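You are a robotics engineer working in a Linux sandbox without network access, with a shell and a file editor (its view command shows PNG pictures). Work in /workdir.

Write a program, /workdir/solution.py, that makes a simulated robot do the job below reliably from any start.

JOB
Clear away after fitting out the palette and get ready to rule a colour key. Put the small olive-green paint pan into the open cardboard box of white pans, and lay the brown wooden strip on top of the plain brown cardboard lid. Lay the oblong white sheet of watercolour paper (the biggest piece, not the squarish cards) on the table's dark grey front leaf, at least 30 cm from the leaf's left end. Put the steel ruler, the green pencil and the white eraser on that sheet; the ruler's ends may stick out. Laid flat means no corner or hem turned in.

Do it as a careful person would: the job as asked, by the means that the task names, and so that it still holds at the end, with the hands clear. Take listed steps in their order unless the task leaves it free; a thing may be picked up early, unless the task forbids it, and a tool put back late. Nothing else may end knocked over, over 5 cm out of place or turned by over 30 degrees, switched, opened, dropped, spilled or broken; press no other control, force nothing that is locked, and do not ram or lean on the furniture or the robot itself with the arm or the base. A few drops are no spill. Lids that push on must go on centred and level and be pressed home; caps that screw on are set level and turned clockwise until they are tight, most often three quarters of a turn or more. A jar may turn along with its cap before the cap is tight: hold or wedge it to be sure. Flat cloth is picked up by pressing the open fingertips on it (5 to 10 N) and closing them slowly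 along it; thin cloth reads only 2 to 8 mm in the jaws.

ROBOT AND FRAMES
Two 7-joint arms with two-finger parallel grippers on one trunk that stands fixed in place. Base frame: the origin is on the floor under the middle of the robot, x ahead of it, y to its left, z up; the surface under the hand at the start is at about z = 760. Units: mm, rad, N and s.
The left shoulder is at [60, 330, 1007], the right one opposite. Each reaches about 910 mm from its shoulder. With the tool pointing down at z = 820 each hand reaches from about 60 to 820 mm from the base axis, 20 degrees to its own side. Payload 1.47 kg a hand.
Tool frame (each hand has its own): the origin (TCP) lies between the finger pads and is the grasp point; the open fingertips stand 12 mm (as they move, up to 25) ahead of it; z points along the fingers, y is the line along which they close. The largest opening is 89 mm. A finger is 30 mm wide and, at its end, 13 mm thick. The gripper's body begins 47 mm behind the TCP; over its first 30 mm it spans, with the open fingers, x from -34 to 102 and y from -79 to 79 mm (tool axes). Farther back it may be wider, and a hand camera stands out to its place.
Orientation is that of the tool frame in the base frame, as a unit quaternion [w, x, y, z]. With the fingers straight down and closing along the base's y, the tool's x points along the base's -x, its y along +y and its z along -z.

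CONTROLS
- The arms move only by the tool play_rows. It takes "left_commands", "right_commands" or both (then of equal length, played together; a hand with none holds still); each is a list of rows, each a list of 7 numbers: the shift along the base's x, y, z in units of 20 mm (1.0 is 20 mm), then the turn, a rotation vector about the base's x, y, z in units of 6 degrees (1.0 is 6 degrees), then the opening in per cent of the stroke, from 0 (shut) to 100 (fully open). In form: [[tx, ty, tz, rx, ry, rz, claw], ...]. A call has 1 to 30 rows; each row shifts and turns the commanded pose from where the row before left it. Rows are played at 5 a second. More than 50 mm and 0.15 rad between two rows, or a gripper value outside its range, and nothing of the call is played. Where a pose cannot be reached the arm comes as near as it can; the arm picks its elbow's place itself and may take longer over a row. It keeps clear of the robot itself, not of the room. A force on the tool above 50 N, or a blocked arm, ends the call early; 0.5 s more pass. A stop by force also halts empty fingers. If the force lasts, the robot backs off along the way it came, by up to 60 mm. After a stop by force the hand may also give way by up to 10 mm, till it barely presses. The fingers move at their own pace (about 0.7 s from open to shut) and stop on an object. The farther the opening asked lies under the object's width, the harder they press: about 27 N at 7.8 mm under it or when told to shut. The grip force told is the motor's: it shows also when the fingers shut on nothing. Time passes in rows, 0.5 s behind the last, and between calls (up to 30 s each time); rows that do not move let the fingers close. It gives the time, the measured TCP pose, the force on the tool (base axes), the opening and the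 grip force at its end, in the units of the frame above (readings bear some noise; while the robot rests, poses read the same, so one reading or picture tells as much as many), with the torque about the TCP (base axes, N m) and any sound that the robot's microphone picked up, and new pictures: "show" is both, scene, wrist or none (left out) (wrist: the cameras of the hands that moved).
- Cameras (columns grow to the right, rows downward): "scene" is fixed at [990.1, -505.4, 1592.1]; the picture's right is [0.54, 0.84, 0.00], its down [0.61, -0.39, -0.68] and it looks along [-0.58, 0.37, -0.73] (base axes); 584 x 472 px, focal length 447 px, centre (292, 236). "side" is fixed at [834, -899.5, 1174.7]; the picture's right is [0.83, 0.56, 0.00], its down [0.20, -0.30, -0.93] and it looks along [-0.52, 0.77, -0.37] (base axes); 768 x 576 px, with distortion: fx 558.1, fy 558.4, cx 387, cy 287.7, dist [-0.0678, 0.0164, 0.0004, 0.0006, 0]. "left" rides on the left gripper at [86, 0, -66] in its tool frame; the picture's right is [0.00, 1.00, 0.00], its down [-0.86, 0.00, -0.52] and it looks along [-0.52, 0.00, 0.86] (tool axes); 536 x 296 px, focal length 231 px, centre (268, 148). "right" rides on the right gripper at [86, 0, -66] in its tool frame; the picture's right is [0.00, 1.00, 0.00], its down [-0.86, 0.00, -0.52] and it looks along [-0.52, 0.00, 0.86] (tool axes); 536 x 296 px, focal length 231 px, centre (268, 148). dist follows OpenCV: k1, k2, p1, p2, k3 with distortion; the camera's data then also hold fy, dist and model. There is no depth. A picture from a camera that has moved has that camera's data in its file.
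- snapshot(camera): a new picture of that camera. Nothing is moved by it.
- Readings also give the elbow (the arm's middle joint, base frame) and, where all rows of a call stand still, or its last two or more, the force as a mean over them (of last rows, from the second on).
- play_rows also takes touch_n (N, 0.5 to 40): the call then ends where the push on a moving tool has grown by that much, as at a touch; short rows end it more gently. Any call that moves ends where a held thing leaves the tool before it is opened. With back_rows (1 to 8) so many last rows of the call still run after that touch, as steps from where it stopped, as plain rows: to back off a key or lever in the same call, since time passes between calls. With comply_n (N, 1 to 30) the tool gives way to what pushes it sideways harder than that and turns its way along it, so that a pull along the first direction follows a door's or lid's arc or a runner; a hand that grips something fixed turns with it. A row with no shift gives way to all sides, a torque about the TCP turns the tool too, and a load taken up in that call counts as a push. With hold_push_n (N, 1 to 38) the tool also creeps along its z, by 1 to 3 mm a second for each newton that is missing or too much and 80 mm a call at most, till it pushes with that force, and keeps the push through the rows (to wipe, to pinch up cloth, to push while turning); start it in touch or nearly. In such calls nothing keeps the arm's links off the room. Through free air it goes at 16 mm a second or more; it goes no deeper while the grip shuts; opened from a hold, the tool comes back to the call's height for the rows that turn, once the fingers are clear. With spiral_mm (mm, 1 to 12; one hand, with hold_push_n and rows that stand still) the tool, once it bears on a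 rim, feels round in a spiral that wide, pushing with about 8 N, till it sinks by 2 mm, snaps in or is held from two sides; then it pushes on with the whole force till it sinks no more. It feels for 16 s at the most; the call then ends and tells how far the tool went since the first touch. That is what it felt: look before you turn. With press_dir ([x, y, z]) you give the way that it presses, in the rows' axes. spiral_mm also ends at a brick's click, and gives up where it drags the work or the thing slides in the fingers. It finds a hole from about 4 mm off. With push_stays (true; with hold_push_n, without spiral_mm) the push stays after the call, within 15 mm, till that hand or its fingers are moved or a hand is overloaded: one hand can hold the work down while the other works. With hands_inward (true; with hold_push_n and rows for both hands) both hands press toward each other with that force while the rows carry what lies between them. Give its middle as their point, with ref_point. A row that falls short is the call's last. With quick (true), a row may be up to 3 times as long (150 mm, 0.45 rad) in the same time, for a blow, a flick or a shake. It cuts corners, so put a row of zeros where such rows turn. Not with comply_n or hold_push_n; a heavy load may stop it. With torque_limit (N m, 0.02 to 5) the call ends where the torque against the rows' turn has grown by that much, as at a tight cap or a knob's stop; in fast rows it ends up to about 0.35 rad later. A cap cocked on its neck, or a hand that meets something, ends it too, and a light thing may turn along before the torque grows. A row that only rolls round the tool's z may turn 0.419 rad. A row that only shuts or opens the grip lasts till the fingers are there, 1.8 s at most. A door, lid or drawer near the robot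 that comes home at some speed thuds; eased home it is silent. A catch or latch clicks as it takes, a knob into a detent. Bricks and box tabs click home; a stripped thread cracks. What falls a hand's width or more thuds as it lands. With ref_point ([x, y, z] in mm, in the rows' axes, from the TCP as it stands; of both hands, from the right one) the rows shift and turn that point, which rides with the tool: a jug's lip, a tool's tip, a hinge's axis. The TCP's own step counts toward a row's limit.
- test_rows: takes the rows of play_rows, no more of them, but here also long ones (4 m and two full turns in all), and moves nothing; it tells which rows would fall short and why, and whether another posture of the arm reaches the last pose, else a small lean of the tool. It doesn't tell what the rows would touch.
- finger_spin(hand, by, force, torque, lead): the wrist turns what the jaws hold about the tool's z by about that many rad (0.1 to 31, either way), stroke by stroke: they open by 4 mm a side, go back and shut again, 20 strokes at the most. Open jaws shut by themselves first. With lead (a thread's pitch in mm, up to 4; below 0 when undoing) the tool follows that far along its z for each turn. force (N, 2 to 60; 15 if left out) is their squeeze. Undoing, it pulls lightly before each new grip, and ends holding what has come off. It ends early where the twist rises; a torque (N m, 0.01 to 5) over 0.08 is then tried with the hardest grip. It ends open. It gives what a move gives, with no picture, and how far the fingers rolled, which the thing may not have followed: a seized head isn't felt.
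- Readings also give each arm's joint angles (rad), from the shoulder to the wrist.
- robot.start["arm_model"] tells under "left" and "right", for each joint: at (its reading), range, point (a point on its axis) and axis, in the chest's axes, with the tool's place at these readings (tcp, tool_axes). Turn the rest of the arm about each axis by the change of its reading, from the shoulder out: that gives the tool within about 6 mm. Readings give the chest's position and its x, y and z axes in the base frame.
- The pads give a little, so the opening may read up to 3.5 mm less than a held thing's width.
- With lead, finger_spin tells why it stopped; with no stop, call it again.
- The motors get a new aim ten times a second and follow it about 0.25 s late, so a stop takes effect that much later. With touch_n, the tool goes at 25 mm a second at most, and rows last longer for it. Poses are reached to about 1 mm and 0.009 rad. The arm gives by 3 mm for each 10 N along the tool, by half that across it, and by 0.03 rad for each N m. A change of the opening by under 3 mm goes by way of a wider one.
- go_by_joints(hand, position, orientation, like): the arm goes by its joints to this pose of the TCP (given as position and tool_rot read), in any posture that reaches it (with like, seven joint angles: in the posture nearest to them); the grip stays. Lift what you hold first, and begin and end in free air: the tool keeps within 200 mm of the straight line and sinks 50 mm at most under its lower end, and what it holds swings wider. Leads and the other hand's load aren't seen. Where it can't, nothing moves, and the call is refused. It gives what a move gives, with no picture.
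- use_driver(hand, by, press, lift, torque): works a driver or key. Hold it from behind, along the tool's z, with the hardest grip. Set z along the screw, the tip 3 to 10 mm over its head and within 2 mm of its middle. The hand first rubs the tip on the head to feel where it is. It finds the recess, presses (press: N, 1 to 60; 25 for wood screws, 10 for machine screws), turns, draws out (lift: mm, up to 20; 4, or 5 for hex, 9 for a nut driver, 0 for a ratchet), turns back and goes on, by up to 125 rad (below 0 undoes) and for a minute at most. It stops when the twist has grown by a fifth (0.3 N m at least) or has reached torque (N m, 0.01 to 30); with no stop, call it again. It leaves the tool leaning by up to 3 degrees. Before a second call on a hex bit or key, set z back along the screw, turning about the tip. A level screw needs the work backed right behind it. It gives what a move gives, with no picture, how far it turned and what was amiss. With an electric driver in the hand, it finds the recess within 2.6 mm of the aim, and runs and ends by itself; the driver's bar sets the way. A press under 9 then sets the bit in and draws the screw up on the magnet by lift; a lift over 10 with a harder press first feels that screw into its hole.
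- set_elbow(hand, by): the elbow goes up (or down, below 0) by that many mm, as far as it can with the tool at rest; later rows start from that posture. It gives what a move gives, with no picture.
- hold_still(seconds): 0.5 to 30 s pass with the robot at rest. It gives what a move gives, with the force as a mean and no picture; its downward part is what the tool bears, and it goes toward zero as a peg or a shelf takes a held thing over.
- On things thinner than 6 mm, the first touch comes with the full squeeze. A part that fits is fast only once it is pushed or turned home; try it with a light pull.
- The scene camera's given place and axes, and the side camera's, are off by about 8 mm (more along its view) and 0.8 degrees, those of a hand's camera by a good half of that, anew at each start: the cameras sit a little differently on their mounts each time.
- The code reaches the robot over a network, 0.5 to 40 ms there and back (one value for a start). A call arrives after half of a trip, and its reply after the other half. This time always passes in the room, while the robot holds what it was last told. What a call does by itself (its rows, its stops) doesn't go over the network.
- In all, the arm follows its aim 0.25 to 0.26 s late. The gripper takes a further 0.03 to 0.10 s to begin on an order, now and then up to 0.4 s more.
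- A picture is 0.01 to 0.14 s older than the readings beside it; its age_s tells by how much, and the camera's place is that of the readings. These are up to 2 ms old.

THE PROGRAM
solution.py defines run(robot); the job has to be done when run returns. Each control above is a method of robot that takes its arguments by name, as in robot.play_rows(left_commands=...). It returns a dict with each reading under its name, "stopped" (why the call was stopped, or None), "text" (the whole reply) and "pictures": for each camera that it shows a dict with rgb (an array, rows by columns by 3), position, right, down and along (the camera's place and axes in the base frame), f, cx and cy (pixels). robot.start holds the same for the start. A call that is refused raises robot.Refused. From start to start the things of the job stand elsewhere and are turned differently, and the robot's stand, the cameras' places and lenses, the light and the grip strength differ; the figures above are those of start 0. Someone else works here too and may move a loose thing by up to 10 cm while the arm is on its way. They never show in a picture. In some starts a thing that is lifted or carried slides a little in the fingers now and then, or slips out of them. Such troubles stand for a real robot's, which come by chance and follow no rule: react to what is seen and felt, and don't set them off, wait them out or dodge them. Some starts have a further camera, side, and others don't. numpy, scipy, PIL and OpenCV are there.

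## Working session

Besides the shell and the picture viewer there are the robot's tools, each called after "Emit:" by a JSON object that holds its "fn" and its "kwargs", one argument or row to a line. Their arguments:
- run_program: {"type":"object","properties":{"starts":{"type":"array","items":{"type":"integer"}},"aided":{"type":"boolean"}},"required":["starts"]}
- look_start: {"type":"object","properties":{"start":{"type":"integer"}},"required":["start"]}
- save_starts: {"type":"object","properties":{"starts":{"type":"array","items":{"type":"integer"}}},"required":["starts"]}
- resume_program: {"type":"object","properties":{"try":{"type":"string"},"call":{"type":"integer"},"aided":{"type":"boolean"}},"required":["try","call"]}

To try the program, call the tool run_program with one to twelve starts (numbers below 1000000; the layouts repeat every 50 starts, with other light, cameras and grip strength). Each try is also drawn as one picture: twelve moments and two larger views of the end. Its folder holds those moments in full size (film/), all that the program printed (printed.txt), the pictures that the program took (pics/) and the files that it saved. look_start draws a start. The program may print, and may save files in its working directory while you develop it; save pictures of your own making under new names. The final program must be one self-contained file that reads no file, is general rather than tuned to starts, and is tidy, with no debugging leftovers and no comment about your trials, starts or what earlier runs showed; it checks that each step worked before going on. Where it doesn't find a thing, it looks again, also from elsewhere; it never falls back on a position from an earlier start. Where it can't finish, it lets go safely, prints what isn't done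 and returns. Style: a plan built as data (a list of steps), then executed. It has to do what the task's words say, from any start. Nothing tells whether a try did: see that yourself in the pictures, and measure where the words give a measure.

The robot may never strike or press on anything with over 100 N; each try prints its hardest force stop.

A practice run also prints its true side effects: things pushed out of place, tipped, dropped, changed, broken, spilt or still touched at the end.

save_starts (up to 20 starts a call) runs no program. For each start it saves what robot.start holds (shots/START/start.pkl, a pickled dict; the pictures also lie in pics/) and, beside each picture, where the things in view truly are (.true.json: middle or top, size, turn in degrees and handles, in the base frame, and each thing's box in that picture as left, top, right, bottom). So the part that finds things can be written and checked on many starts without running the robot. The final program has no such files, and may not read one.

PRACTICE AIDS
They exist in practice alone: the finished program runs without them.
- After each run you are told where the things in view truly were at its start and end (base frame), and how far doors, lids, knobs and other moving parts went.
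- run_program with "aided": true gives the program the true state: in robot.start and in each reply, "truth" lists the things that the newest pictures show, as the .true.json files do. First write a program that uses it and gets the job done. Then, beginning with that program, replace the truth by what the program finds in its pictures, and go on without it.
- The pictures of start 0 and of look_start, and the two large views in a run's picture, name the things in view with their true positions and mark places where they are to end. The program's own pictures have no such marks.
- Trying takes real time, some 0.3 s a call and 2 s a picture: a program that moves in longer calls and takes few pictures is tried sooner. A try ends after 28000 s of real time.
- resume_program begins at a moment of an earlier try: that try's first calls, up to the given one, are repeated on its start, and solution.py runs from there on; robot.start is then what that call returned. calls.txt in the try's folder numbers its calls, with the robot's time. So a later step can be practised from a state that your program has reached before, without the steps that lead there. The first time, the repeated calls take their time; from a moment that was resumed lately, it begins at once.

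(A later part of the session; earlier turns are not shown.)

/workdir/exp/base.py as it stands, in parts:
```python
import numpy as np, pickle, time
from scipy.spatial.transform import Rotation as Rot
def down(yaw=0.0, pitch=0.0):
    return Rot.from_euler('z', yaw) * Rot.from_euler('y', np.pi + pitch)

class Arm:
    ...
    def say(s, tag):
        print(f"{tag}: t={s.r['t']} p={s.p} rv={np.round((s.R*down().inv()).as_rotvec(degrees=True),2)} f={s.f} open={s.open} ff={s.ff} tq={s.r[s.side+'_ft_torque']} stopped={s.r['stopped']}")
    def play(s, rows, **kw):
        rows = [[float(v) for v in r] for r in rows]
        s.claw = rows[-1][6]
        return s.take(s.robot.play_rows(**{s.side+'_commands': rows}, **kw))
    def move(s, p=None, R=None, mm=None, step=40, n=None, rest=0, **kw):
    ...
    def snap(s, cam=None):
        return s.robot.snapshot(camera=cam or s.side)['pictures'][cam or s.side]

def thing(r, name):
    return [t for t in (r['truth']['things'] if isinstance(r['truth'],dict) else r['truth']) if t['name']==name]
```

View /workdir/runs/003_start0/film.png

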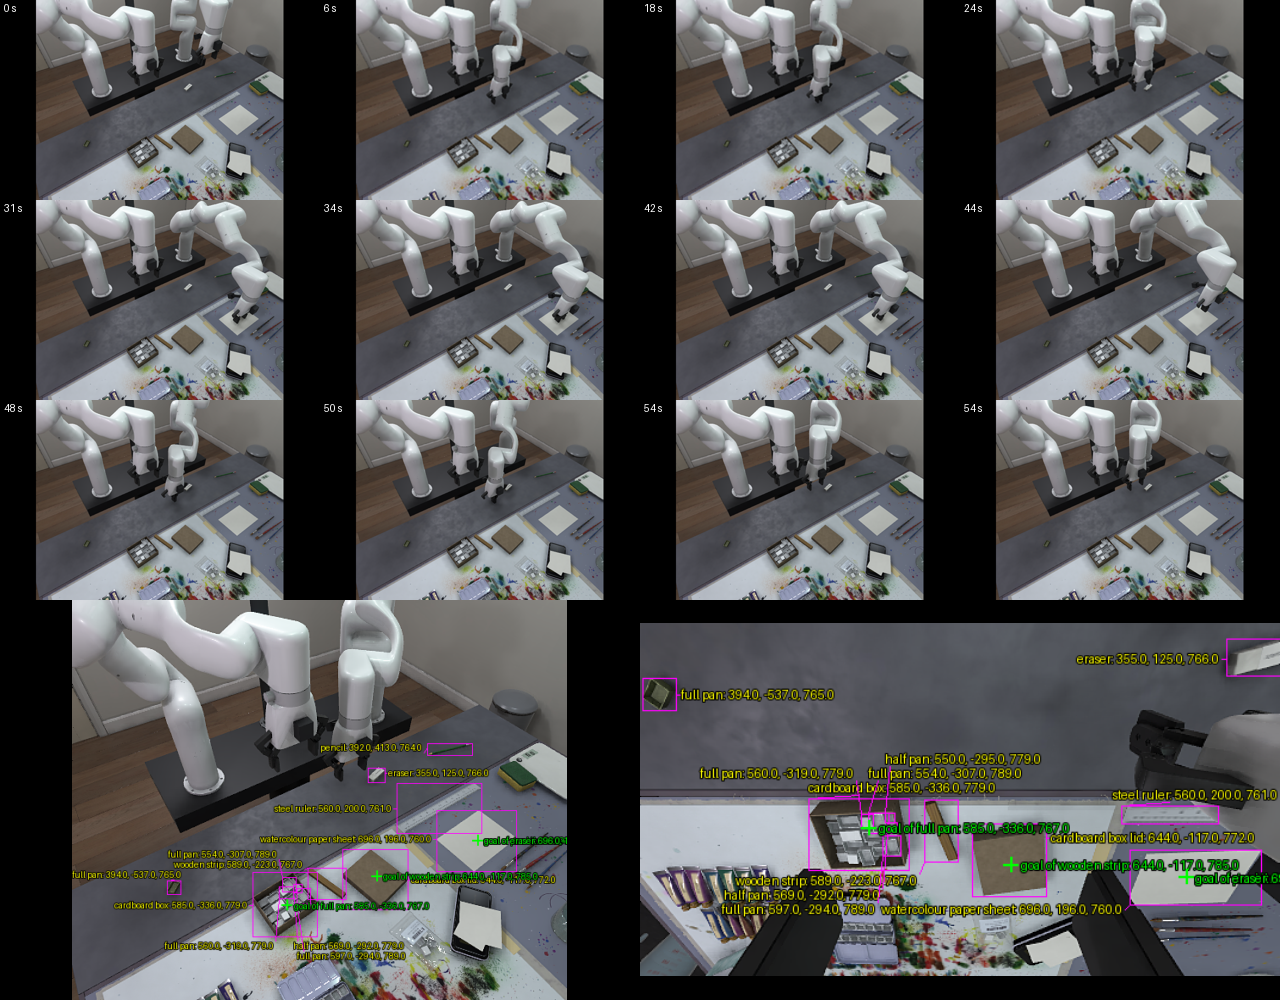

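```bash
cd /workdir; cat > tools/mont.py <<'E'
import sys,cv2,numpy as np
out,cols=sys.argv[1],int(sys.argv[2]); fs=sys.argv[3:]
ims=[cv2.imread(f) for f in fs]
h=max(i.shape[0] for i in ims); w=max(i.shape[1] for i in ims)
rows=(len(ims)+cols-1)//cols
M=np.zeros((rows*h,cols*w,3),np.uint8)
for k,(i,f) in enumerate(zip(ims,fs)):
    i=i.copy(); cv2.putText(i,f.split('/')[-1][:-4],(3,14),0,0.5,(0,255,255),1)
    M[k//cols*h:k//cols*h+i.shape[0],k%cols*w:k%cols*w+i.shape[1]]=i
cv2.imwrite(out,M)
E
cd runs/003_start0/pics; python3 /workdir/tools/mont.py /workdir/pics/m.png 2 020_left.png 021_left.png 024_left.png 026_left.png 028_left.png 030_left.png
```

```text
(no output)
```

View /workdir/pics/m.png

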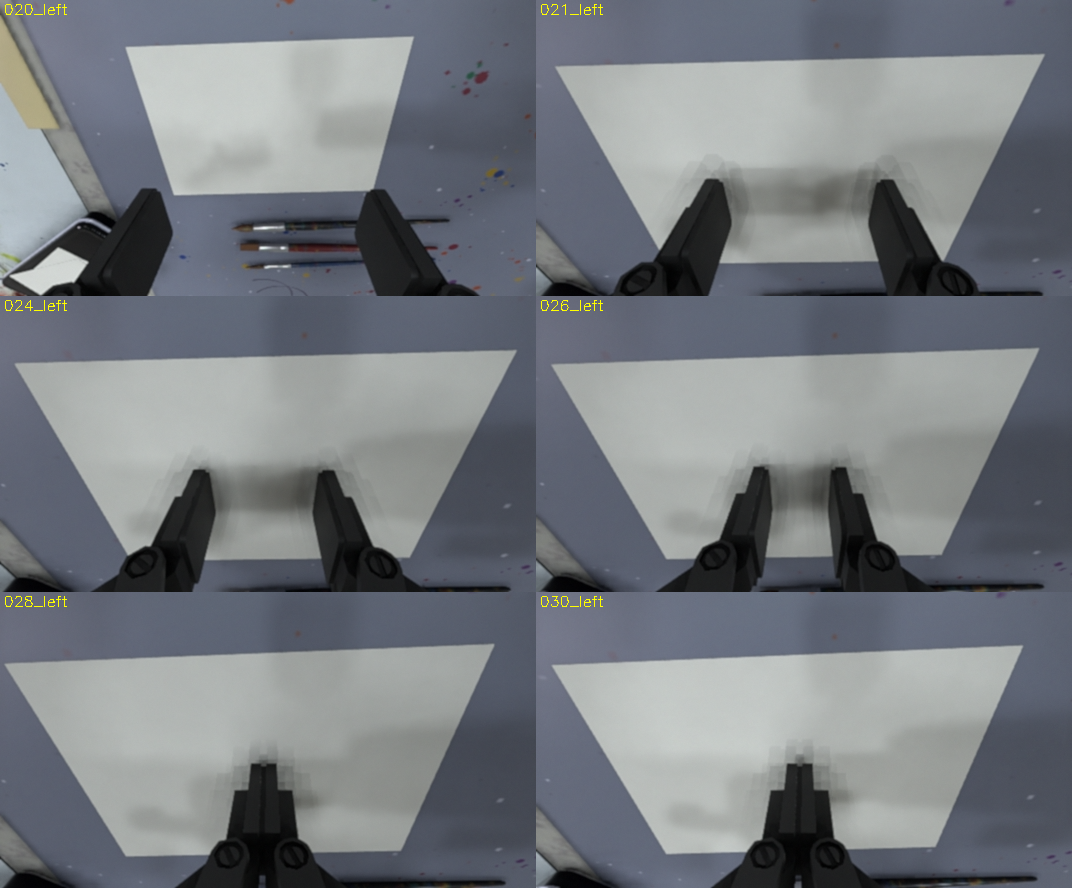

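```bash
cd /workdir; sed -i 's/^import numpy as np, pickle, time/import numpy as np, pickle, time\nnp.set_printoptions(suppress=True)/; s/stopped={s.r\[.stopped.\]}/stop={str(s.r["stopped"])[:70]}/' exp/base.py; cat > exp/e2.py <<'E'
def run(robot):
    L = Arm(robot,'left')
    def sheet():
        L.play([[0]*6+[L.claw]],show='both'); print(thing(L.r,'watercolour paper sheet'), thing(L.r,'steel ruler'))
    L.move([695,200,850],down(),mm=70); L.say('above sheet')
    L.move([695,200,790],down(),mm=70,rest=2); L.say('above sheet')
    L.move([695,200,765],step=5,touch_n=3); L.say('touch')
    L.play([[0]*6+[L.claw]]*3,hold_push_n=5); L.say('push')
    L.move(L.p+[-60,0,0],step=8,hold_push_n=5); L.say('drag'); sheet()
    L.move(L.p+[-100,0,0],step=12,hold_push_n=5); L.say('drag'); sheet()
    L.move(L.p+[-130,0,0],step=12,hold_push_n=5); L.say('drag'); sheet()
    L.move(L.p+[0,-20,0],down(0.3),step=12,n=8,hold_push_n=5); L.say('drag'); sheet()
    L.move(L.p+[0,0,100],down(0)); sheet()
    # ruler
    t=thing(robot.start,'steel ruler')[0]; c=np.array(t['centre']); yaw=np.radians(t['yaw'])
    L.move([c[0],c[1],860],down(yaw),mm=46,show='wrist'); L.say('over ruler')
    L.move([c[0],c[1],792],down(yaw),rest=1,show='wrist'); L.say('over ruler')
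    L.move([c[0],c[1],770],step=5,touch_n=2); L.say('touch')
    L.play([[0]*6+[c/89*100] for c in np.linspace(46,15,8)[1:]],hold_push_n=3,show='wrist'); L.say('close')
    L.move(L.p+[0,0,20],step=5,show='wrist'); L.say('lift')
    L.move(L.p+[0,0,50],step=15,show='wrist'); L.say('lift'); sheet(); L.snap('side')
    L.move([400,170,850],down(-np.pi/2+0.3),step=25); L.say('carry'); sheet(); L.snap('side')
    L.move([400,170,795],step=25); L.say('carry')
    L.move([400,170,770],step=5,touch_n=2); L.say('touch')
    L.move(None,mm=42,rest=2); L.say('open')
    L.move(L.p+[0,0,100]); sheet()
E
cat exp/base.py exp/e2.py > solution.py
```

```text
(no output)
```

Emit:
{"fn": "run_program", "kwargs": {
  "starts": [4],
  "aided": true
}}

```text
start 4: the program ran to its end; ended at 47 s after 30 calls; force stops 0; side effects: none; picture: runs/004_start4/film.png
truly, at the start (base frame, mm): full pan middle [522.0, -160.0, 765.0], turned -172.0 degrees; cardboard box middle [675.0, -419.0, 779.0], turned 3.0 degrees; wooden strip middle [620.0, -159.0, 767.0], turned -3.0 degrees; cardboard box lid middle [670.0, -55.0, 772.0], turned -146.0 degrees; watercolour paper sheet middle [695.0, 200.0, 760.0]; table front leaf top [391.0, -150.0, 760.0], turned -90.0 degrees; steel ruler middle [539.0, 369.0, 761.0], turned 1.0 degrees; pencil middle [469.0, 7.0, 764.0], turned 50.0 degrees; eraser middle [326.0, 326.0, 766.0], turned 15.0 degrees; half pan middle [642.0, -403.0, 789.0], turned 88.0 degrees; full pan middle [637.0, -390.0, 779.0], turned 4.0 degrees; full pan middle [646.0, -423.0, 789.0], turned 96.0 degrees; full pan middle [640.0, -386.0, 769.0], turned 8.0 degrees; full pan middle [658.0, -403.0, 779.0], turned 4.0 degrees; full pan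 middle [663.0, -385.0, 769.0], turned 6.0 degrees; half pan middle [658.0, -442.0, 789.0], turned 5.0 degrees
truly, at the end (base frame, mm): full pan middle [522.0, -160.0, 765.0], turned -172.0 degrees; cardboard box middle [675.0, -419.0, 779.0], turned 3.0 degrees; wooden strip middle [620.0, -159.0, 767.0], turned -3.0 degrees; cardboard box lid middle [670.0, -55.0, 772.0], turned -146.0 degrees; watercolour paper sheet middle [401.0, 179.0, 760.0]; table front leaf top [391.0, -150.0, 760.0], turned -90.0 degrees; steel ruler middle [539.0, 369.0, 761.0], turned 0.0 degrees; pencil middle [469.0, 7.0, 764.0], turned 50.0 degrees; eraser middle [326.0, 326.0, 766.0], turned 15.0 degrees; half pan middle [642.0, -403.0, 789.0], turned 88.0 degrees; full pan middle [637.0, -390.0, 779.0], turned 4.0 degrees; full pan middle [646.0, -423.0, 789.0], turned 96.0 degrees; full pan middle [640.0, -386.0, 769.0], turned 8.0 degrees; full pan middle [658.0, -403.0, 779.0], turned 4.0 degrees; full pan middle [663.0, -385.0, 769.0], turned 6.0 degrees; half pan middle [658.0, -442.0, 789.0], turned 5.0 degrees
truly, parts that move: paper tin lid turns from 0 (shut) to 150 (open) degrees: -0 at the start, -0 to -0 on the way, -0 at the end; kitchen scale tare button slides from 0 (shut) to 2 (open) mm: -0 at the start, -0 to -0 on the way, -0 at the end
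oot_top_z': [760.0, 762.0]}]
over ruler: t=23.6 p=[539.2 368.  861.3] rv=[-0.    0.23  0.92] f=[-0.3 -0.7  0.5] open=46.0 ff=0.0 tq=[0.01, 0.0, 0.0] stop=None
over ruler: t=24.8 p=[538.8 368.9 792.5] rv=[-0.11 -0.34  0.92] f=[0.4 0.8 0.1] open=46.0 ff=0.0 tq=[0.03, 0.0, -0.01] stop=None
touch: t=26.1 p=[539.3 369.7 783.5] rv=[-0.11 -0.34  1.03] f=[-0.3  0.   1.2] open=46.0 ff=0.0 tq=[-0.03, 0.03, 0.0] stop=stopped in row 4 (left hand): the force on the tool changed by as much
close: t=34.0 p=[539.1 369.9 787.5] rv=[-0.   -0.23  0.8 ] f=[ 0.8 -0.2  0.4] open=15.1 ff=0.0 tq=[0.01, 0.0, 0.01] stop=stopped in row 7 (left hand): the held thing left the tool; the comman
lift: t=35.4 p=[539.  370.4 808.3] rv=[-0.   -0.34  0.8 ] f=[0.9 0.3 0.3] open=15.1 ff=0.0 tq=[-0.01, -0.01, 0.0] stop=None
lift: t=36.7 p=[537.8 369.8 858.7] rv=[-0.   -0.34  0.8 ] f=[-0.1  0.1 -0.5] open=15.1 ff=0.2 tq=[0.05, 0.03, 0.01] stop=None
[{'name': 'watercolour paper sheet', 'centre': [406.0, 180.0, 760.0], 'corners': [[494.0, 115.0, 760.0], [436.0, 285.0, 760.0], [317.0, 245.0, 760.0], [376.0, 75.0, 760.0]], 'top_z': 760.0}] [{'name': 'steel ruler', 'centre': [539.0, 369.0, 761.0], 'size': [315.0, 30.0, 2.0], 'yaw': 0.0, 'tilt': 0, 'foot_top_z': [760.0, 762.0]}]
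carry: t=40.0 p=[400.7 169.3 848.4] rv=[  0.12   0.   -72.91] f=[-0.9 -1.1  0. ] open=15.1 ff=0.1 tq=[0.02, -0.04, 0.04] stop=None
[{'name': 'watercolour paper sheet', 'centre': [406.0, 180.0, 760.0], 'corners': [[494.0, 115.0, 760.0], [436.0, 285.0, 760.0], [317.0, 245.0, 760.0], [376.0, 75.0, 760.0]], 'top_z': 760.0}] [{'name': 'steel ruler', 'centre': [539.0, 369.0, 761.0], 'size': [315.0, 30.0, 2.0], 'yaw': 0.0, 'tilt': 0, 'foot_top_z': [760.0, 762.0]}]
carry: t=42.0 p=[399.9 170.1 795.4] rv=[  0.12   0.12 -72.69] f=[-0.4 -0.3  0.1] open=15.1 ff=0.1 tq=[-0.02, -0.02, 0.01] stop=None
touch: t=43.4 p=[400.  169.4 786.4] rv=[  0.12   0.   -72.69] f=[0.2 0.7 0.5] open=15.1 ff=0.0 tq=[0.02, 0.03, 0.0] stop=stopped in row 4 (left hand): the force on the tool changed by as much
open: t=44.9 p=[400.  169.4 786.4] rv=[  0.12   0.   -72.69] f=[ 0.5 -0.3 -0.6] open=42.0 ff=0.2 tq=[0.0, -0.02, 0.02] stop=None
[{'name': 'watercolour paper sheet', 'centre': [401.0, 179.0, 760.0], 'corners': [[489.0, 113.0, 760.0], [432.0, 284.0, 760.0], [313.0, 244.0, 760.0], [370.0, 73.0, 760.0]], 'top_z': 760.0}] [{'name': 'steel ruler', 'centre': [539.0, 369.0, 761.0], 'size': [315.0, 30.0, 2.0], 'yaw': 0.0, 'tilt': 0, 'foot_top_z': [760.0, 762.0]}]
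```

```bash
cd /workdir; head -14 runs/004_start4/printed.txt | cut -c1-200; cd runs/004_start4/pics; ls *.png | tr '\n' ' '; python3 /workdir/tools/mont.py /workdir/pics/m.png 2 $(ls 01[0-9]_left.png 02[0-3]_left.png)
```

```text
above sheet: t=2.4 p=[695.4 199.7 849.3] rv=[0.   0.11 0.  ] f=[-0.3 -0.7  0.5] open=70.2 ff=0.1 tq=[0.02, -0.01, -0.01] stop=None
above sheet: t=3.8 p=[693.6 199.4 788.7] rv=[0. 0. 0.] f=[ 1.3 -0.2 -0.1] open=70.2 ff=0.1 tq=[-0.02, 0.03, 0.03] stop=None
touch: t=5.2 p=[695.6 200.8 779.9] rv=[0. 0. 0.] f=[-0.2  0.1  0.3] open=70.2 ff=0.6 tq=[-0.02, 0.01, 0.03] stop=stopped in row 4 (left hand): the force on the tool changed by as much
push: t=6.3 p=[696.1 200.5 779.7] rv=[ 0.   -0.23  0.  ] f=[-0.9 -0.3  6.2] open=70.5 ff=1.1 tq=[0.02, 0.08, 0.02] stop=None
drag: t=8.4 p=[637.2 200.6 779.8] rv=[ 0.   -0.34  0.  ] f=[1.4 0.7 6.2] open=69.9 ff=0.6 tq=[-0.01, 0.03, 0.01] stop=None
[{'name': 'watercolour paper sheet', 'centre': [637.0, 200.0, 760.0], 'corners': [[702.0, 112.0, 760.0], [696.0, 292.0, 760.0], [571.0, 287.0, 760.0], [578.0, 108.0, 760.0]], 'top_z': 760.0}] [{'name'
drag: t=11.5 p=[537.2 200.  779.7] rv=[ 0.   -0.34  0.  ] f=[1.5 0.6 4.2] open=69.9 ff=0.2 tq=[0.0, 0.02, 0.0] stop=None
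[{'name': 'watercolour paper sheet', 'centre': [537.0, 199.0, 760.0], 'corners': [[603.0, 111.0, 760.0], [596.0, 291.0, 760.0], [471.0, 287.0, 760.0], [478.0, 107.0, 760.0]], 'top_z': 760.0}] [{'name'
drag: t=15.0 p=[408.2 200.  779.6] rv=[-0.11 -0.34 -0.11] f=[0.2 0.1 5.6] open=70.4 ff=0.7 tq=[0.02, 0.04, 0.0] stop=None
[{'name': 'watercolour paper sheet', 'centre': [407.0, 199.0, 760.0], 'corners': [[473.0, 111.0, 760.0], [467.0, 291.0, 760.0], [342.0, 287.0, 760.0], [348.0, 107.0, 760.0]], 'top_z': 760.0}] [{'name'
drag: t=17.9 p=[406.3 180.2 779.7] rv=[-0.    0.11 17.25] f=[0.9 1.1 3.8] open=69.9 ff=0.5 tq=[0.06, -0.03, -0.01] stop=None
[{'name': 'watercolour paper sheet', 'centre': [406.0, 180.0, 760.0], 'corners': [[495.0, 115.0, 760.0], [436.0, 286.0, 760.0], [317.0, 245.0, 760.0], [376.0, 75.0, 760.0]], 'top_z': 760.0}] [{'name':
[{'name': 'watercolour paper sheet', 'centre': [406.0, 180.0, 760.0], 'corners': [[494.0, 115.0, 760.0], [436.0, 285.0, 760.0], [317.0, 245.0, 760.0], [376.0, 75.0, 760.0]], 'top_z': 760.0}] [{'name':
over ruler: t=23.6 p=[539.2 368.  861.3] rv=[-0.    0.23  0.92] f=[-0.3 -0.7  0.5] open=46.0 ff=0.0 tq=[0.01, 0.0, 0.0] stop=None
000_left.png 000_right.png 000_scene.png 000_side.png 007_left.png 007_scene.png 009_left.png 009_scene.png 011_left.png 011_scene.png 013_left.png 013_scene.png 015_left.png 015_scene.png 016_left.png 017_left.png 020_left.png 022_left.png 023_left.png 024_left.png 024_scene.png 025_side.png 027_left.png 027_scene.png 028_side.png 034_left.png 034_scene.png 
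```

View /workdir/pics/m.png

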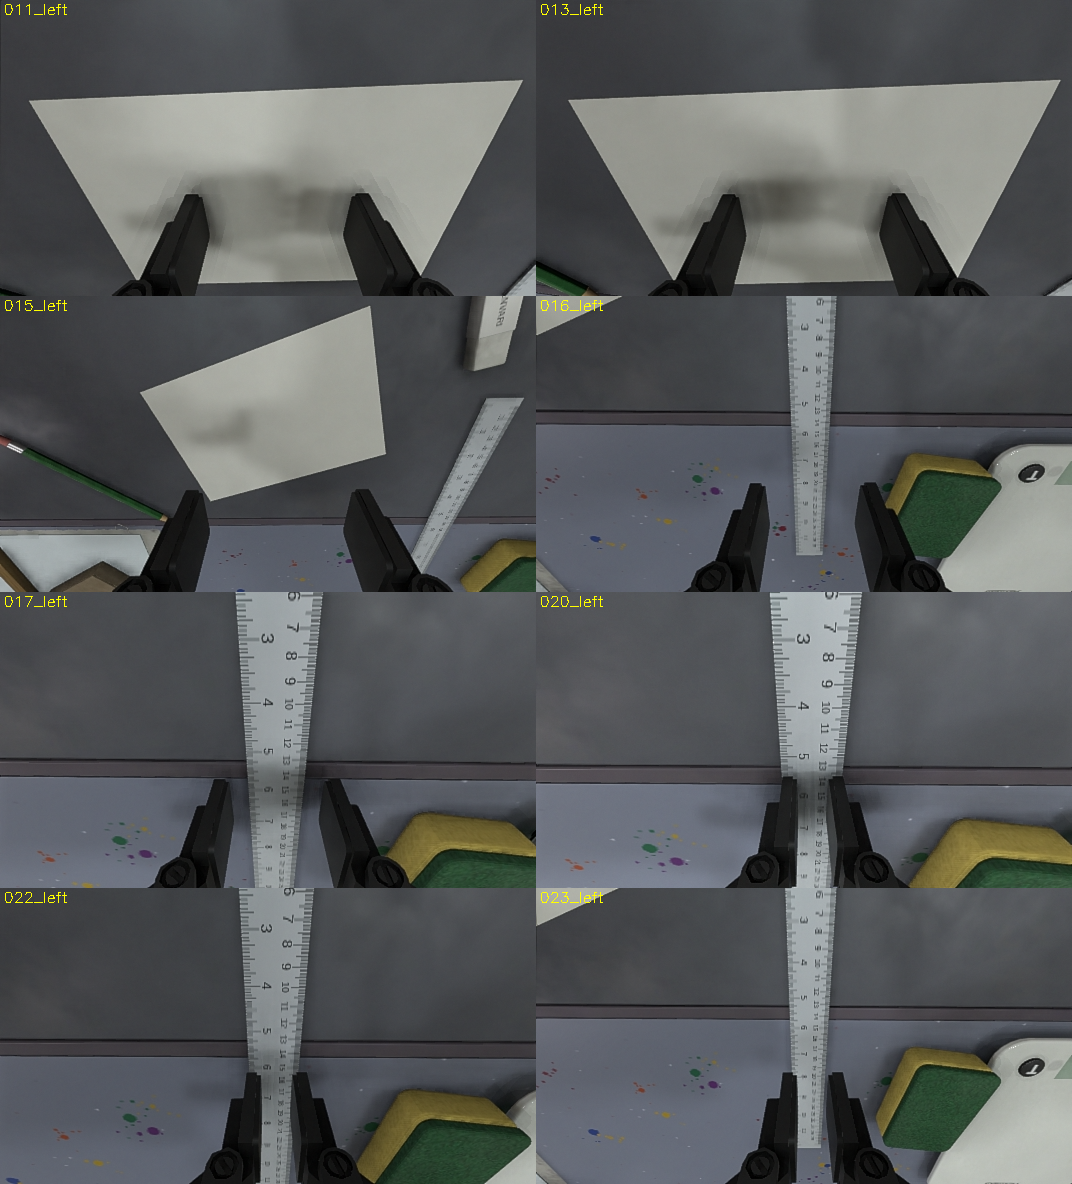

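```bash
cd /workdir; cat > exp/e3.py <<'E'
def run(robot):
    L = Arm(robot,'left')
    def ruler():
        L.play([[0]*6+[L.claw]],show='wrist'); t=thing(L.r,'steel ruler')[0]; print('   ',t['centre'],t['yaw'],t['tilt'],t['foot_top_z']); return t
    t=thing(robot.start,'steel ruler')[0]
    for depth,w,n in ((0,22,4),(1,22,4),(2.5,22,4),(0,0,1),(-0.7,22,4),(1,26,4)):
        print('=== depth',depth,'w',w,'n',n)
        c=np.array(t['centre']); yaw=np.radians((t['yaw']+90)%180-90)
        L.move([c[0],c[1],830],down(yaw),mm=40)
        L.move([c[0],c[1],790],down(yaw),rest=1)
        L.move([c[0],c[1],770],step=3,touch_n=2); L.say('touch')
        L.play([[0,0,-depth/20,0,0,0,L.claw],[0]*6+[L.claw],[0]*6+[L.claw]]); L.say('press')
        L.play([[0]*6+[c/89*100] for c in np.linspace(40,w,n+1)[1:]]+[[0]*6+[w/89*100]]*2); L.say('close')
        L.move(L.p+[0,0,10],step=3); L.say('lift')
        L.move(L.p+[0,0,30],step=10); L.say('lift'); t=ruler()
        L.move([L.p[0],L.p[1],792],step=15)
        L.move([L.p[0],L.p[1],770],step=3,touch_n=2); L.say('touch')
        L.move(None,mm=40,rest=2); L.say('open')
        L.move(L.p+[0,0,40]); t=ruler()
E
cat exp/base.py exp/e3.py > solution.py
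```

```text
(no output)
```

Emit:
{"fn": "run_program", "kwargs": {
  "starts": [4],
  "aided": true
}}

```text
start 4: the program ran to its end; ended at 97 s after 78 calls; force stops 0; side effects: none; picture: runs/005_start4/film.png
truly, at the start (base frame, mm): full pan middle [522.0, -160.0, 765.0], turned -172.0 degrees; cardboard box middle [675.0, -419.0, 779.0], turned 3.0 degrees; wooden strip middle [620.0, -159.0, 767.0], turned -3.0 degrees; cardboard box lid middle [670.0, -55.0, 772.0], turned -146.0 degrees; watercolour paper sheet middle [695.0, 200.0, 760.0]; table front leaf top [391.0, -150.0, 760.0], turned -90.0 degrees; steel ruler middle [539.0, 369.0, 761.0], turned 1.0 degrees; pencil middle [469.0, 7.0, 764.0], turned 50.0 degrees; eraser middle [326.0, 326.0, 766.0], turned 15.0 degrees; half pan middle [642.0, -403.0, 789.0], turned 88.0 degrees; full pan middle [637.0, -390.0, 779.0], turned 4.0 degrees; full pan middle [646.0, -423.0, 789.0], turned 96.0 degrees; full pan middle [640.0, -386.0, 769.0], turned 8.0 degrees; full pan middle [658.0, -403.0, 779.0], turned 4.0 degrees; full pan middle [663.0, -385.0, 769.0], turned 6.0 degrees; half pan middle [658.0, -442.0, 789.0], turned 5.0 degrees
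truly, at the end (base frame, mm): full pan middle [522.0, -160.0, 765.0], turned -172.0 degrees; cardboard box middle [675.0, -419.0, 779.0], turned 3.0 degrees; wooden strip middle [620.0, -159.0, 767.0], turned -3.0 degrees; cardboard box lid middle [670.0, -55.0, 772.0], turned -146.0 degrees; watercolour paper sheet middle [695.0, 200.0, 760.0]; table front leaf top [391.0, -150.0, 760.0], turned -90.0 degrees; steel ruler middle [539.0, 380.0, 761.0], turned 2.0 degrees; pencil middle [469.0, 7.0, 764.0], turned 50.0 degrees; eraser middle [326.0, 326.0, 766.0], turned 15.0 degrees; sponge middle [606.0, 477.0, 776.0]; kitchen scale tare button middle [564.0, 545.0, 779.0], slid to -0.0 (shut 0.0, open 2.0); half pan middle [642.0, -403.0, 789.0], turned 88.0 degrees; full pan middle [637.0, -390.0, 779.0], turned 4.0 degrees; kitchen scale middle [650.0, 600.0, 769.0], turned -90.0 degrees; full pan middle [646.0, -423.0, 789.0], turned 96.0 degrees; full pan middle [640.0, -386.0, 769.0], turned 8.0 degrees
truly, parts that move: kitchen scale tare button slides from 0 (shut) to 2 (open) mm: -0 at the start, -0 to -0 on the way, -0 at the end
open: t=65.3 p=[538.6 371.2 786.7] rv=[-0.46  0.23  1.26] f=[-0.3  0.5  0.1] open=39.9 ff=0.5 tq=[0.01, -0.01, 0.03] stop=None
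    [538.0, 385.0, 761.0] 2.0 0 [760.0, 762.0]
=== depth -0.7 w 22 n 4
touch: t=69.9 p=[537.7 384.5 784.3] rv=[-0.    0.    2.18] f=[ 0.  -0.6 -1.1] open=39.9 ff=0.1 tq=[-0.01, -0.03, 0.01] stop=stopped in row 4 (left hand): the force on the tool changed by as much
press: t=71.0 p=[537.9 384.5 784.3] rv=[-0.    0.    2.18] f=[ 0.3 -0.1 -0.3] open=39.9 ff=0.0 tq=[-0.04, 0.0, 0.0] stop=None
close: t=73.3 p=[538.1 384.7 787.2] rv=[-0.   -0.23  2.18] f=[1.6 0.9 4.2] open=21.7 ff=0.6 tq=[-0.02, 0.04, 0.0] stop=None
lift: t=74.7 p=[537.3 384.5 794.6] rv=[-0.   -0.11  2.18] f=[ 0.1 -0.7 -0.2] open=21.7 ff=0.1 tq=[0.01, -0.03, 0.03] stop=None
lift: t=75.8 p=[536.7 384.8 824.8] rv=[-0.   -0.11  2.18] f=[-0.2 -0.4 -0.2] open=21.7 ff=0.0 tq=[0.0, 0.0, -0.01] stop=None
    [539.0, 382.0, 761.0] 2.0 0 [760.0, 762.0]
touch: t=79.0 p=[537.4 385.  787.3] rv=[-0.   -0.11  2.06] f=[ 0.2 -0.3 -0.1] open=21.7 ff=0.2 tq=[-0.01, 0.04, 0.0] stop=stopped in row 4 (left hand): the force on the tool changed by as much
open: t=80.3 p=[537.4 385.  787.3] rv=[-0.   -0.11  2.06] f=[0.4 0.  0. ] open=39.5 ff=0.1 tq=[-0.02, 0.03, 0.01] stop=None
    [539.0, 382.0, 761.0] 2.0 0 [760.0, 762.0]
=== depth 1 w 26 n 4
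touch: t=85.0 p=[538.6 381.6 784.3] rv=[-0.   -0.11  2.18] f=[0.8 0.3 0.5] open=39.5 ff=0.1 tq=[0.04, -0.02, -0.01] stop=stopped in row 4 (left hand): the force on the tool changed by as much
press: t=86.1 p=[538.6 381.6 784.3] rv=[-0.    0.    2.18] f=[-0.1  0.4  2.5] open=39.5 ff=0.0 tq=[0.02, 0.07, 0.02] stop=None
close: t=88.4 p=[539.7 382.  786.5] rv=[-0.11 -0.11  2.06] f=[-1.3  1.3  8.1] open=27.2 ff=4.0 tq=[-0.07, 0.08, 0.0] stop=None
lift: t=89.7 p=[538.2 380.9 788.1] rv=[-0.    0.    2.06] f=[ 0.1 -0.7  0.2] open=25.9 ff=0.0 tq=[0.01, 0.0, 0.01] stop=stopped in row 4 (left hand): the held thing left the tool; the comman
lift: t=90.8 p=[537.6 380.8 819.1] rv=[-0.   -0.11  2.06] f=[-0.8  1.   0.3] open=25.9 ff=0.0 tq=[0.01, -0.01, 0.0] stop=None
    [539.0, 380.0, 761.0] 2.0 0 [760.0, 762.0]
touch: t=93.8 p=[538.2 381.  787.2] rv=[-0.    0.    2.06] f=[0.3 0.3 0.3] open=25.9 ff=0.0 tq=[-0.05, 0.01, -0.01] stop=stopped in row 4 (left hand): the force on the tool changed by as much
open: t=95.1 p=[538.2 381.  787.2] rv=[-0.    0.    2.06] f=[1.1 0.8 0. ] open=39.8 ff=0.1 tq=[-0.01, 0.0, -0.02] stop=None
    [539.0, 380.0, 761.0] 2.0 0 [760.0, 762.0]
```

```bash
cd /workdir; cat $(ls -d runs/* | tail -1)/printed.txt | cut -c1-190
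```

```text
=== depth 0 w 22 n 4
touch: t=5.6 p=[539.3 368.9 784.1] rv=[-0.    0.11  0.92] f=[-0.2  0.3  0.2] open=39.8 ff=0.1 tq=[-0.02, 0.0, -0.02] stop=stopped in row 3 (left hand): the force on the tool changed by as mu
press: t=6.7 p=[539.9 369.5 784.2] rv=[0.11 0.11 1.03] f=[-0.2 -0.1  0.1] open=39.8 ff=0.0 tq=[0.01, -0.02, 0.0] stop=None
close: t=13.7 p=[540.8 369.1 787.1] rv=[-0.   -0.23  0.92] f=[ 0.5 -0.2  6.8] open=21.8 ff=1.6 tq=[-0.01, 0.03, 0.0] stop=None
lift: t=15.1 p=[540.  369.4 794.1] rv=[ 0.11 -0.11  0.92] f=[-0.5 -0.5  0.3] open=21.6 ff=0.1 tq=[0.03, -0.04, 0.0] stop=None
lift: t=16.2 p=[538.5 369.4 823.5] rv=[ 0.11 -0.11  0.92] f=[ 0.5  0.5 -0.3] open=21.6 ff=0.1 tq=[-0.02, 0.0, 0.01] stop=None
    [539.0, 370.0, 761.0] 1.0 0 [760.0, 762.0]
touch: t=19.4 p=[539.4 370.8 787.3] rv=[ 0.11 -0.11  0.92] f=[0.5 0.6 1.2] open=21.6 ff=0.1 tq=[0.02, 0.03, -0.03] stop=stopped in row 4 (left hand): the force on the tool changed by as much
open: t=20.7 p=[539.4 370.7 787.3] rv=[ 0.11 -0.11  0.92] f=[-0.7 -0.3  1.1] open=39.6 ff=0.1 tq=[0.0, 0.0, 0.0] stop=None
    [539.0, 370.0, 761.0] 1.0 0 [760.0, 762.0]
=== depth 1 w 22 n 4
touch: t=25.3 p=[539.2 369.5 784.2] rv=[-0.34  0.11  1.38] f=[-0.3  0.3 -0.4] open=39.6 ff=0.0 tq=[0.0, -0.01, 0.01] stop=stopped in row 4 (left hand): the force on the tool changed by as mu
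press: t=26.5 p=[539.2 369.4 784.1] rv=[-0.23  0.11  1.38] f=[-0.5 -0.2  2.3] open=40.0 ff=0.4 tq=[0.07, -0.04, 0.0] stop=None
close: t=28.8 p=[539.7 369.7 787.3] rv=[-0.11 -0.11  1.03] f=[-0.4  1.3  8.3] open=22.0 ff=1.6 tq=[0.08, 0.01, 0.01] stop=None
lift: t=30.2 p=[538.2 369.9 792.8] rv=[-0.23  0.    1.03] f=[ 0.7 -0.5  0. ] open=21.4 ff=0.0 tq=[0.01, 0.03, -0.01] stop=None
lift: t=31.3 p=[537.8 369.8 823.4] rv=[-0.23  0.    1.03] f=[ 0.3 -0.6 -0.1] open=21.4 ff=0.0 tq=[-0.05, -0.01, 0.02] stop=None
    [539.0, 369.0, 761.0] 1.0 0 [760.0, 762.0]
touch: t=34.5 p=[538.4 370.  787.3] rv=[-0.23  0.11  1.15] f=[ 0.9  0.5 -0.2] open=21.4 ff=0.0 tq=[-0.02, -0.02, 0.0] stop=stopped in row 4 (left hand): the force on the tool changed by as m
open: t=36.2 p=[538.4 370.  787.3] rv=[-0.23  0.    1.15] f=[-0.6 -0.3 -0.3] open=39.3 ff=0.2 tq=[-0.04, 0.01, 0.01] stop=None
    [539.0, 369.0, 761.0] 1.0 0 [760.0, 762.0]
=== depth 2.5 w 22 n 4
touch: t=40.9 p=[539.4 368.6 784.3] rv=[ 0.23 -0.11  1.03] f=[-0.4  0.1  0.3] open=39.3 ff=0.1 tq=[-0.03, 0.03, -0.01] stop=stopped in row 4 (left hand): the force on the tool changed by as 
press: t=42.0 p=[539.4 368.6 784.2] rv=[ 0.11 -0.11  0.92] f=[-1.5  0.7  4.9] open=39.3 ff=0.3 tq=[-0.11, 0.07, -0.05] stop=None
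close: t=44.5 p=[540.2 366.5 787. ] rv=[ 0.34 -0.46  0.69] f=[-1.2 -2.   8.3] open=23.3 ff=6.2 tq=[0.07, 0.07, -0.02] stop=None
lift: t=46.0 p=[538.9 368.3 788.9] rv=[ 0.23 -0.23  0.8 ] f=[0.1 0.7 0.1] open=21.0 ff=0.1 tq=[0.0, -0.01, 0.02] stop=stopped in row 4 (left hand): the held thing left the tool; the comman
lift: t=47.1 p=[538.7 367.7 819.4] rv=[ 0.23 -0.34  0.8 ] f=[-1.4  0.3 -0.5] open=21.0 ff=0.1 tq=[-0.01, 0.0, 0.03] stop=None
    [539.0, 373.0, 761.0] 1.0 0 [760.0, 762.0]
touch: t=50.0 p=[539.5 369.3 787.4] rv=[ 0.23 -0.23  0.8 ] f=[ 0.5  0.2 -0.3] open=21.0 ff=0.1 tq=[-0.01, 0.01, 0.02] stop=stopped in row 3 (left hand): the force on the tool changed by as m
open: t=51.3 p=[539.5 369.3 787.4] rv=[ 0.23 -0.23  0.8 ] f=[ 0.5 -0.6 -0.7] open=40.0 ff=0.0 tq=[-0.02, 0.01, 0.03] stop=None
    [539.0, 373.0, 761.0] 1.0 0 [760.0, 762.0]
=== depth 0 w 0 n 1
touch: t=55.8 p=[538.6 372.3 784.4] rv=[-0.46  0.23  1.15] f=[-0.8  0.6  0.8] open=40.0 ff=0.0 tq=[0.05, -0.02, -0.01] stop=stopped in row 4 (left hand): the force on the tool changed by as 
press: t=56.9 p=[538.6 372.3 784.4] rv=[-0.46  0.23  1.26] f=[0.  0.7 0.4] open=40.0 ff=0.0 tq=[0.02, 0.02, -0.01] stop=None
close: t=58.4 p=[539.3 372.4 786.5] rv=[-0.34  0.11  1.26] f=[0.6 0.3 5. ] open=0.0 ff=21.7 tq=[0.02, -0.01, -0.02] stop=None
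lift: t=59.6 p=[538.2 371.4 788.1] rv=[-0.46  0.23  1.26] f=[-0.2  0.  -0.4] open=0.0 ff=22.4 tq=[0.03, 0.0, 0.0] stop=stopped in row 4 (left hand): the held thing left the tool; the comman
lift: t=60.8 p=[537.2 372.3 818.7] rv=[-0.34  0.23  1.26] f=[ 0.4  0.5 -0.7] open=0.0 ff=22.4 tq=[-0.03, 0.01, -0.02] stop=None
    [538.0, 367.0, 761.0] 1.0 0 [760.0, 762.0]
touch: t=63.7 p=[538.6 371.2 786.7] rv=[-0.46  0.23  1.26] f=[0.5 0.  0.3] open=0.0 ff=22.0 tq=[0.0, 0.0, 0.01] stop=stopped in row 4 (left hand): the force on the tool changed by as much
open: t=65.3 p=[538.6 371.2 786.7] rv=[-0.46  0.23  1.26] f=[-0.3  0.5  0.1] open=39.9 ff=0.5 tq=[0.01, -0.01, 0.03] stop=None
    [538.0, 385.0, 761.0] 2.0 0 [760.0, 762.0]
=== depth -0.7 w 22 n 4
touch: t=69.9 p=[537.7 384.5 784.3] rv=[-0.    0.    2.18] f=[ 0.  -0.6 -1.1] open=39.9 ff=0.1 tq=[-0.01, -0.03, 0.01] stop=stopped in row 4 (left hand): the force on the tool changed by as 
press: t=71.0 p=[537.9 384.5 784.3] rv=[-0.    0.    2.18] f=[ 0.3 -0.1 -0.3] open=39.9 ff=0.0 tq=[-0.04, 0.0, 0.0] stop=None
close: t=73.3 p=[538.1 384.7 787.2] rv=[-0.   -0.23  2.18] f=[1.6 0.9 4.2] open=21.7 ff=0.6 tq=[-0.02, 0.04, 0.0] stop=None
lift: t=74.7 p=[537.3 384.5 794.6] rv=[-0.   -0.11  2.18] f=[ 0.1 -0.7 -0.2] open=21.7 ff=0.1 tq=[0.01, -0.03, 0.03] stop=None
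lift: t=75.8 p=[536.7 384.8 824.8] rv=[-0.   -0.11  2.18] f=[-0.2 -0.4 -0.2] open=21.7 ff=0.0 tq=[0.0, 0.0, -0.01] stop=None
    [539.0, 382.0, 761.0] 2.0 0 [760.0, 762.0]
touch: t=79.0 p=[537.4 385.  787.3] rv=[-0.   -0.11  2.06] f=[ 0.2 -0.3 -0.1] open=21.7 ff=0.2 tq=[-0.01, 0.04, 0.0] stop=stopped in row 4 (left hand): the force on the tool changed by as mu
open: t=80.3 p=[537.4 385.  787.3] rv=[-0.   -0.11  2.06] f=[0.4 0.  0. ] open=39.5 ff=0.1 tq=[-0.02, 0.03, 0.01] stop=None
    [539.0, 382.0, 761.0] 2.0 0 [760.0, 762.0]
=== depth 1 w 26 n 4
touch: t=85.0 p=[538.6 381.6 784.3] rv=[-0.   -0.11  2.18] f=[0.8 0.3 0.5] open=39.5 ff=0.1 tq=[0.04, -0.02, -0.01] stop=stopped in row 4 (left hand): the force on the tool changed by as muc
press: t=86.1 p=[538.6 381.6 784.3] rv=[-0.    0.    2.18] f=[-0.1  0.4  2.5] open=39.5 ff=0.0 tq=[0.02, 0.07, 0.02] stop=None
close: t=88.4 p=[539.7 382.  786.5] rv=[-0.11 -0.11  2.06] f=[-1.3  1.3  8.1] open=27.2 ff=4.0 tq=[-0.07, 0.08, 0.0] stop=None
lift: t=89.7 p=[538.2 380.9 788.1] rv=[-0.    0.    2.06] f=[ 0.1 -0.7  0.2] open=25.9 ff=0.0 tq=[0.01, 0.0, 0.01] stop=stopped in row 4 (left hand): the held thing left the tool; the comman
lift: t=90.8 p=[537.6 380.8 819.1] rv=[-0.   -0.11  2.06] f=[-0.8  1.   0.3] open=25.9 ff=0.0 tq=[0.01, -0.01, 0.0] stop=None
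    [539.0, 380.0, 761.0] 2.0 0 [760.0, 762.0]
touch: t=93.8 p=[538.2 381.  787.2] rv=[-0.    0.    2.06] f=[0.3 0.3 0.3] open=25.9 ff=0.0 tq=[-0.05, 0.01, -0.01] stop=stopped in row 4 (left hand): the force on the tool changed by as muc
open: t=95.1 p=[538.2 381.  787.2] rv=[-0.    0.    2.06] f=[1.1 0.8 0. ] open=39.8 ff=0.1 tq=[-0.01, 0.0, -0.02] stop=None
    [539.0, 380.0, 761.0] 2.0 0 [760.0, 762.0]
```

```bash
cd /workdir; cat > exp/e4.py <<'E'
def run(robot):
    L = Arm(robot,'left')
    def ruler():
        L.play([[0]*6+[L.claw]],show='wrist'); t=thing(L.r,'steel ruler')[0]; print('   ',t['centre'],t['yaw'],t['tilt'],t['foot_top_z']); return t
    t=thing(robot.start,'steel ruler')[0]
    for tilt,depth,w,n in ((-10,0.5,22,4),(-20,0.5,22,4),(-30,0.5,22,4),(-40,0.5,22,4),(20,0.5,22,4)):
        print('=== tilt',tilt,'depth',depth,'w',w,'n',n)
        c=np.array(t['centre']); yaw=np.radians((t['yaw']+90)%180-90)
        R=down(yaw,np.radians(tilt))
        tip=R.apply([15*(1 if R.apply([1,0,0])[2]<0 else -1),0,24])
        c=np.array([c[0],c[1],760])-tip
        L.move(c+[0,0,45],R,mm=40)
        L.move(c+[0,0,6],R,rest=1)
        L.move(c+[0,0,-10],step=3,touch_n=2); L.say('touch'); print('  expected z',c[2])
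        L.play([[0,0,-depth/20,0,0,0,L.claw]]+[[0]*6+[c/89*100] for c in np.linspace(40,w,n+1)[1:]]+[[0]*6+[w/89*100]]*2); L.say('close')
        L.move(L.p+[0,0,10],step=3); L.say('lift')
        L.move(L.p+[0,0,30],step=10); L.say('lift'); t=ruler()
        L.move([L.p[0],L.p[1],c[2]+8],step=15)
        L.move([L.p[0],L.p[1],c[2]-10],step=3,touch_n=2); L.say('touch')
        L.move(None,mm=40,rest=2)
        L.move(L.p+[0,0,40]); t=ruler()
E
cat exp/base.py exp/e4.py > solution.py
```

```text
(no output)
```

Emit:
{"fn": "run_program", "kwargs": {
  "starts": [4],
  "aided": true
}}

```text
start 4: the program ran to its end; ended at 75 s after 60 calls; force stops 0; side effects: none; picture: runs/006_start4/film.png
truly, at the start (base frame, mm): full pan middle [522.0, -160.0, 765.0], turned -172.0 degrees; cardboard box middle [675.0, -419.0, 779.0], turned 3.0 degrees; wooden strip middle [620.0, -159.0, 767.0], turned -3.0 degrees; cardboard box lid middle [670.0, -55.0, 772.0], turned -146.0 degrees; watercolour paper sheet middle [695.0, 200.0, 760.0]; table front leaf top [391.0, -150.0, 760.0], turned -90.0 degrees; steel ruler middle [539.0, 369.0, 761.0], turned 1.0 degrees; pencil middle [469.0, 7.0, 764.0], turned 50.0 degrees; eraser middle [326.0, 326.0, 766.0], turned 15.0 degrees; half pan middle [642.0, -403.0, 789.0], turned 88.0 degrees; full pan middle [637.0, -390.0, 779.0], turned 4.0 degrees; full pan middle [646.0, -423.0, 789.0], turned 96.0 degrees; full pan middle [640.0, -386.0, 769.0], turned 8.0 degrees; full pan middle [658.0, -403.0, 779.0], turned 4.0 degrees; full pan middle [663.0, -385.0, 769.0], turned 6.0 degrees; half pan middle [658.0, -442.0, 789.0], turned 5.0 degrees
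truly, at the end (base frame, mm): full pan middle [522.0, -160.0, 765.0], turned -172.0 degrees; cardboard box middle [675.0, -419.0, 779.0], turned 3.0 degrees; wooden strip middle [620.0, -159.0, 767.0], turned -3.0 degrees; cardboard box lid middle [670.0, -55.0, 772.0], turned -146.0 degrees; watercolour paper sheet middle [695.0, 200.0, 760.0]; table front leaf top [391.0, -150.0, 760.0], turned -90.0 degrees; steel ruler middle [536.0, 373.0, 761.0], turned 1.0 degrees; pencil middle [469.0, 7.0, 764.0], turned 50.0 degrees; eraser middle [326.0, 326.0, 766.0], turned 15.0 degrees; sponge middle [606.0, 477.0, 776.0]; kitchen scale tare button middle [564.0, 545.0, 779.0], slid to -0.0 (shut 0.0, open 2.0); half pan middle [642.0, -403.0, 789.0], turned 88.0 degrees; full pan middle [637.0, -390.0, 779.0], turned 4.0 degrees; full pan middle [646.0, -423.0, 789.0], turned 96.0 degrees; kitchen scale middle [650.0, 600.0, 769.0], turned -90.0 degrees; full pan middle [640.0, -386.0, 769.0], turned 8.0 degrees
truly, parts that move: kitchen scale tare button slides from 0 (shut) to 2 (open) mm: -0 at the start, -0 to -0 on the way, -0 at the end
 f=[ 0.  -0.1  2.3] open=30.0 ff=20.6 tq=[0.0, -0.01, 0.03] stop=None
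lift: t=38.0 p=[537.9 370.7 797.9] rv=[  0.23 -29.91   0.81] f=[ 0.2 -0.2 -0.6] open=30.0 ff=20.4 tq=[-0.01, -0.02, 0.02] stop=None
lift: t=39.1 p=[537.3 370.8 827.2] rv=[  0.23 -29.91   0.93] f=[ 0.   0.2 -0.5] open=30.0 ff=20.7 tq=[0.02, -0.01, -0.02] stop=None
    [536.0, 370.0, 799.0] 1.0 0 [798.0, 801.0]
touch: t=42.5 p=[537.8 371.4 789.4] rv=[  0.23 -29.91   0.81] f=[ 0.2 -0.8  0.2] open=30.0 ff=20.2 tq=[-0.02, 0.01, 0.03] stop=stopped in row 5 (left hand): the force on the tool changed by as much
    [537.0, 371.0, 761.0] 1.0 0 [760.0, 762.0]
=== tilt -40 depth 0.5 w 22 n 4
touch: t=48.4 p=[532.8 371.6 788.2] rv=[  0.35 -39.99   0.82] f=[ 0.1 -0.8  0.8] open=39.9 ff=0.1 tq=[-0.02, 0.0, 0.0] stop=stopped in row 3 (left hand): the force on the tool changed by as much
  expected z 788.0268807801535
close: t=50.7 p=[533.9 370.9 788.8] rv=[  0.58 -39.88   0.82] f=[-0.4  0.5  2.3] open=30.1 ff=20.9 tq=[-0.06, -0.03, 0.05] stop=None
lift: t=52.0 p=[533.3 369.6 798.1] rv=[  0.58 -39.73   0.7 ] f=[-0.2  0.1 -1.2] open=30.1 ff=20.3 tq=[0.0, 0.01, -0.01] stop=None
lift: t=53.2 p=[534.1 369.6 827.9] rv=[  0.35 -39.99   0.82] f=[-0.5 -0.5 -0.5] open=30.1 ff=21.5 tq=[0.03, -0.03, -0.01] stop=None
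    [537.0, 369.0, 800.0] 1.0 0 [798.0, 802.0]
touch: t=56.6 p=[533.9 370.6 788.8] rv=[  0.35 -39.98   0.94] f=[ 0.1 -0.5  0. ] open=30.1 ff=21.3 tq=[0.03, 0.0, -0.02] stop=stopped in row 5 (left hand): the force on the tool changed by as much
    [537.0, 371.0, 761.0] 1.0 0 [760.0, 762.0]
=== tilt 20 depth 0.5 w 22 n 4
touch: t=64.0 p=[531.4 371.9 787.8] rv=[-0.23 20.17  1.27] f=[-0.1  0.1 -0.1] open=40.3 ff=0.0 tq=[-0.01, 0.01, -0.01] stop=stopped in row 4 (left hand): the force on the tool changed by as much
  expected z 787.6829250487468
close: t=66.3 p=[531.5 371.7 788.6] rv=[-0.   19.58  1.27] f=[-0.3 -0.5  2.8] open=30.0 ff=19.6 tq=[0.01, -0.04, 0.03] stop=None
lift: t=67.6 p=[531.2 371.8 797.9] rv=[ 0.12 19.7   1.27] f=[-0.9 -0.1 -0.7] open=30.0 ff=20.3 tq=[-0.02, 0.0, -0.02] stop=None
lift: t=68.8 p=[531.2 372.7 827.7] rv=[-0.   19.7   1.27] f=[-1.2  0.2  0.2] open=30.0 ff=20.2 tq=[0.01, 0.04, -0.03] stop=None
    [536.0, 373.0, 800.0] 1.0 0 [799.0, 801.0]
touch: t=72.0 p=[531.8 372.8 788.7] rv=[-0.   19.58  1.27] f=[-0.2  1.5 -0.1] open=30.0 ff=20.6 tq=[0.0, -0.01, 0.01] stop=stopped in row 4 (left hand): the force on the tool changed by as much
    [536.0, 373.0, 761.0] 1.0 0 [760.0, 762.0]
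```

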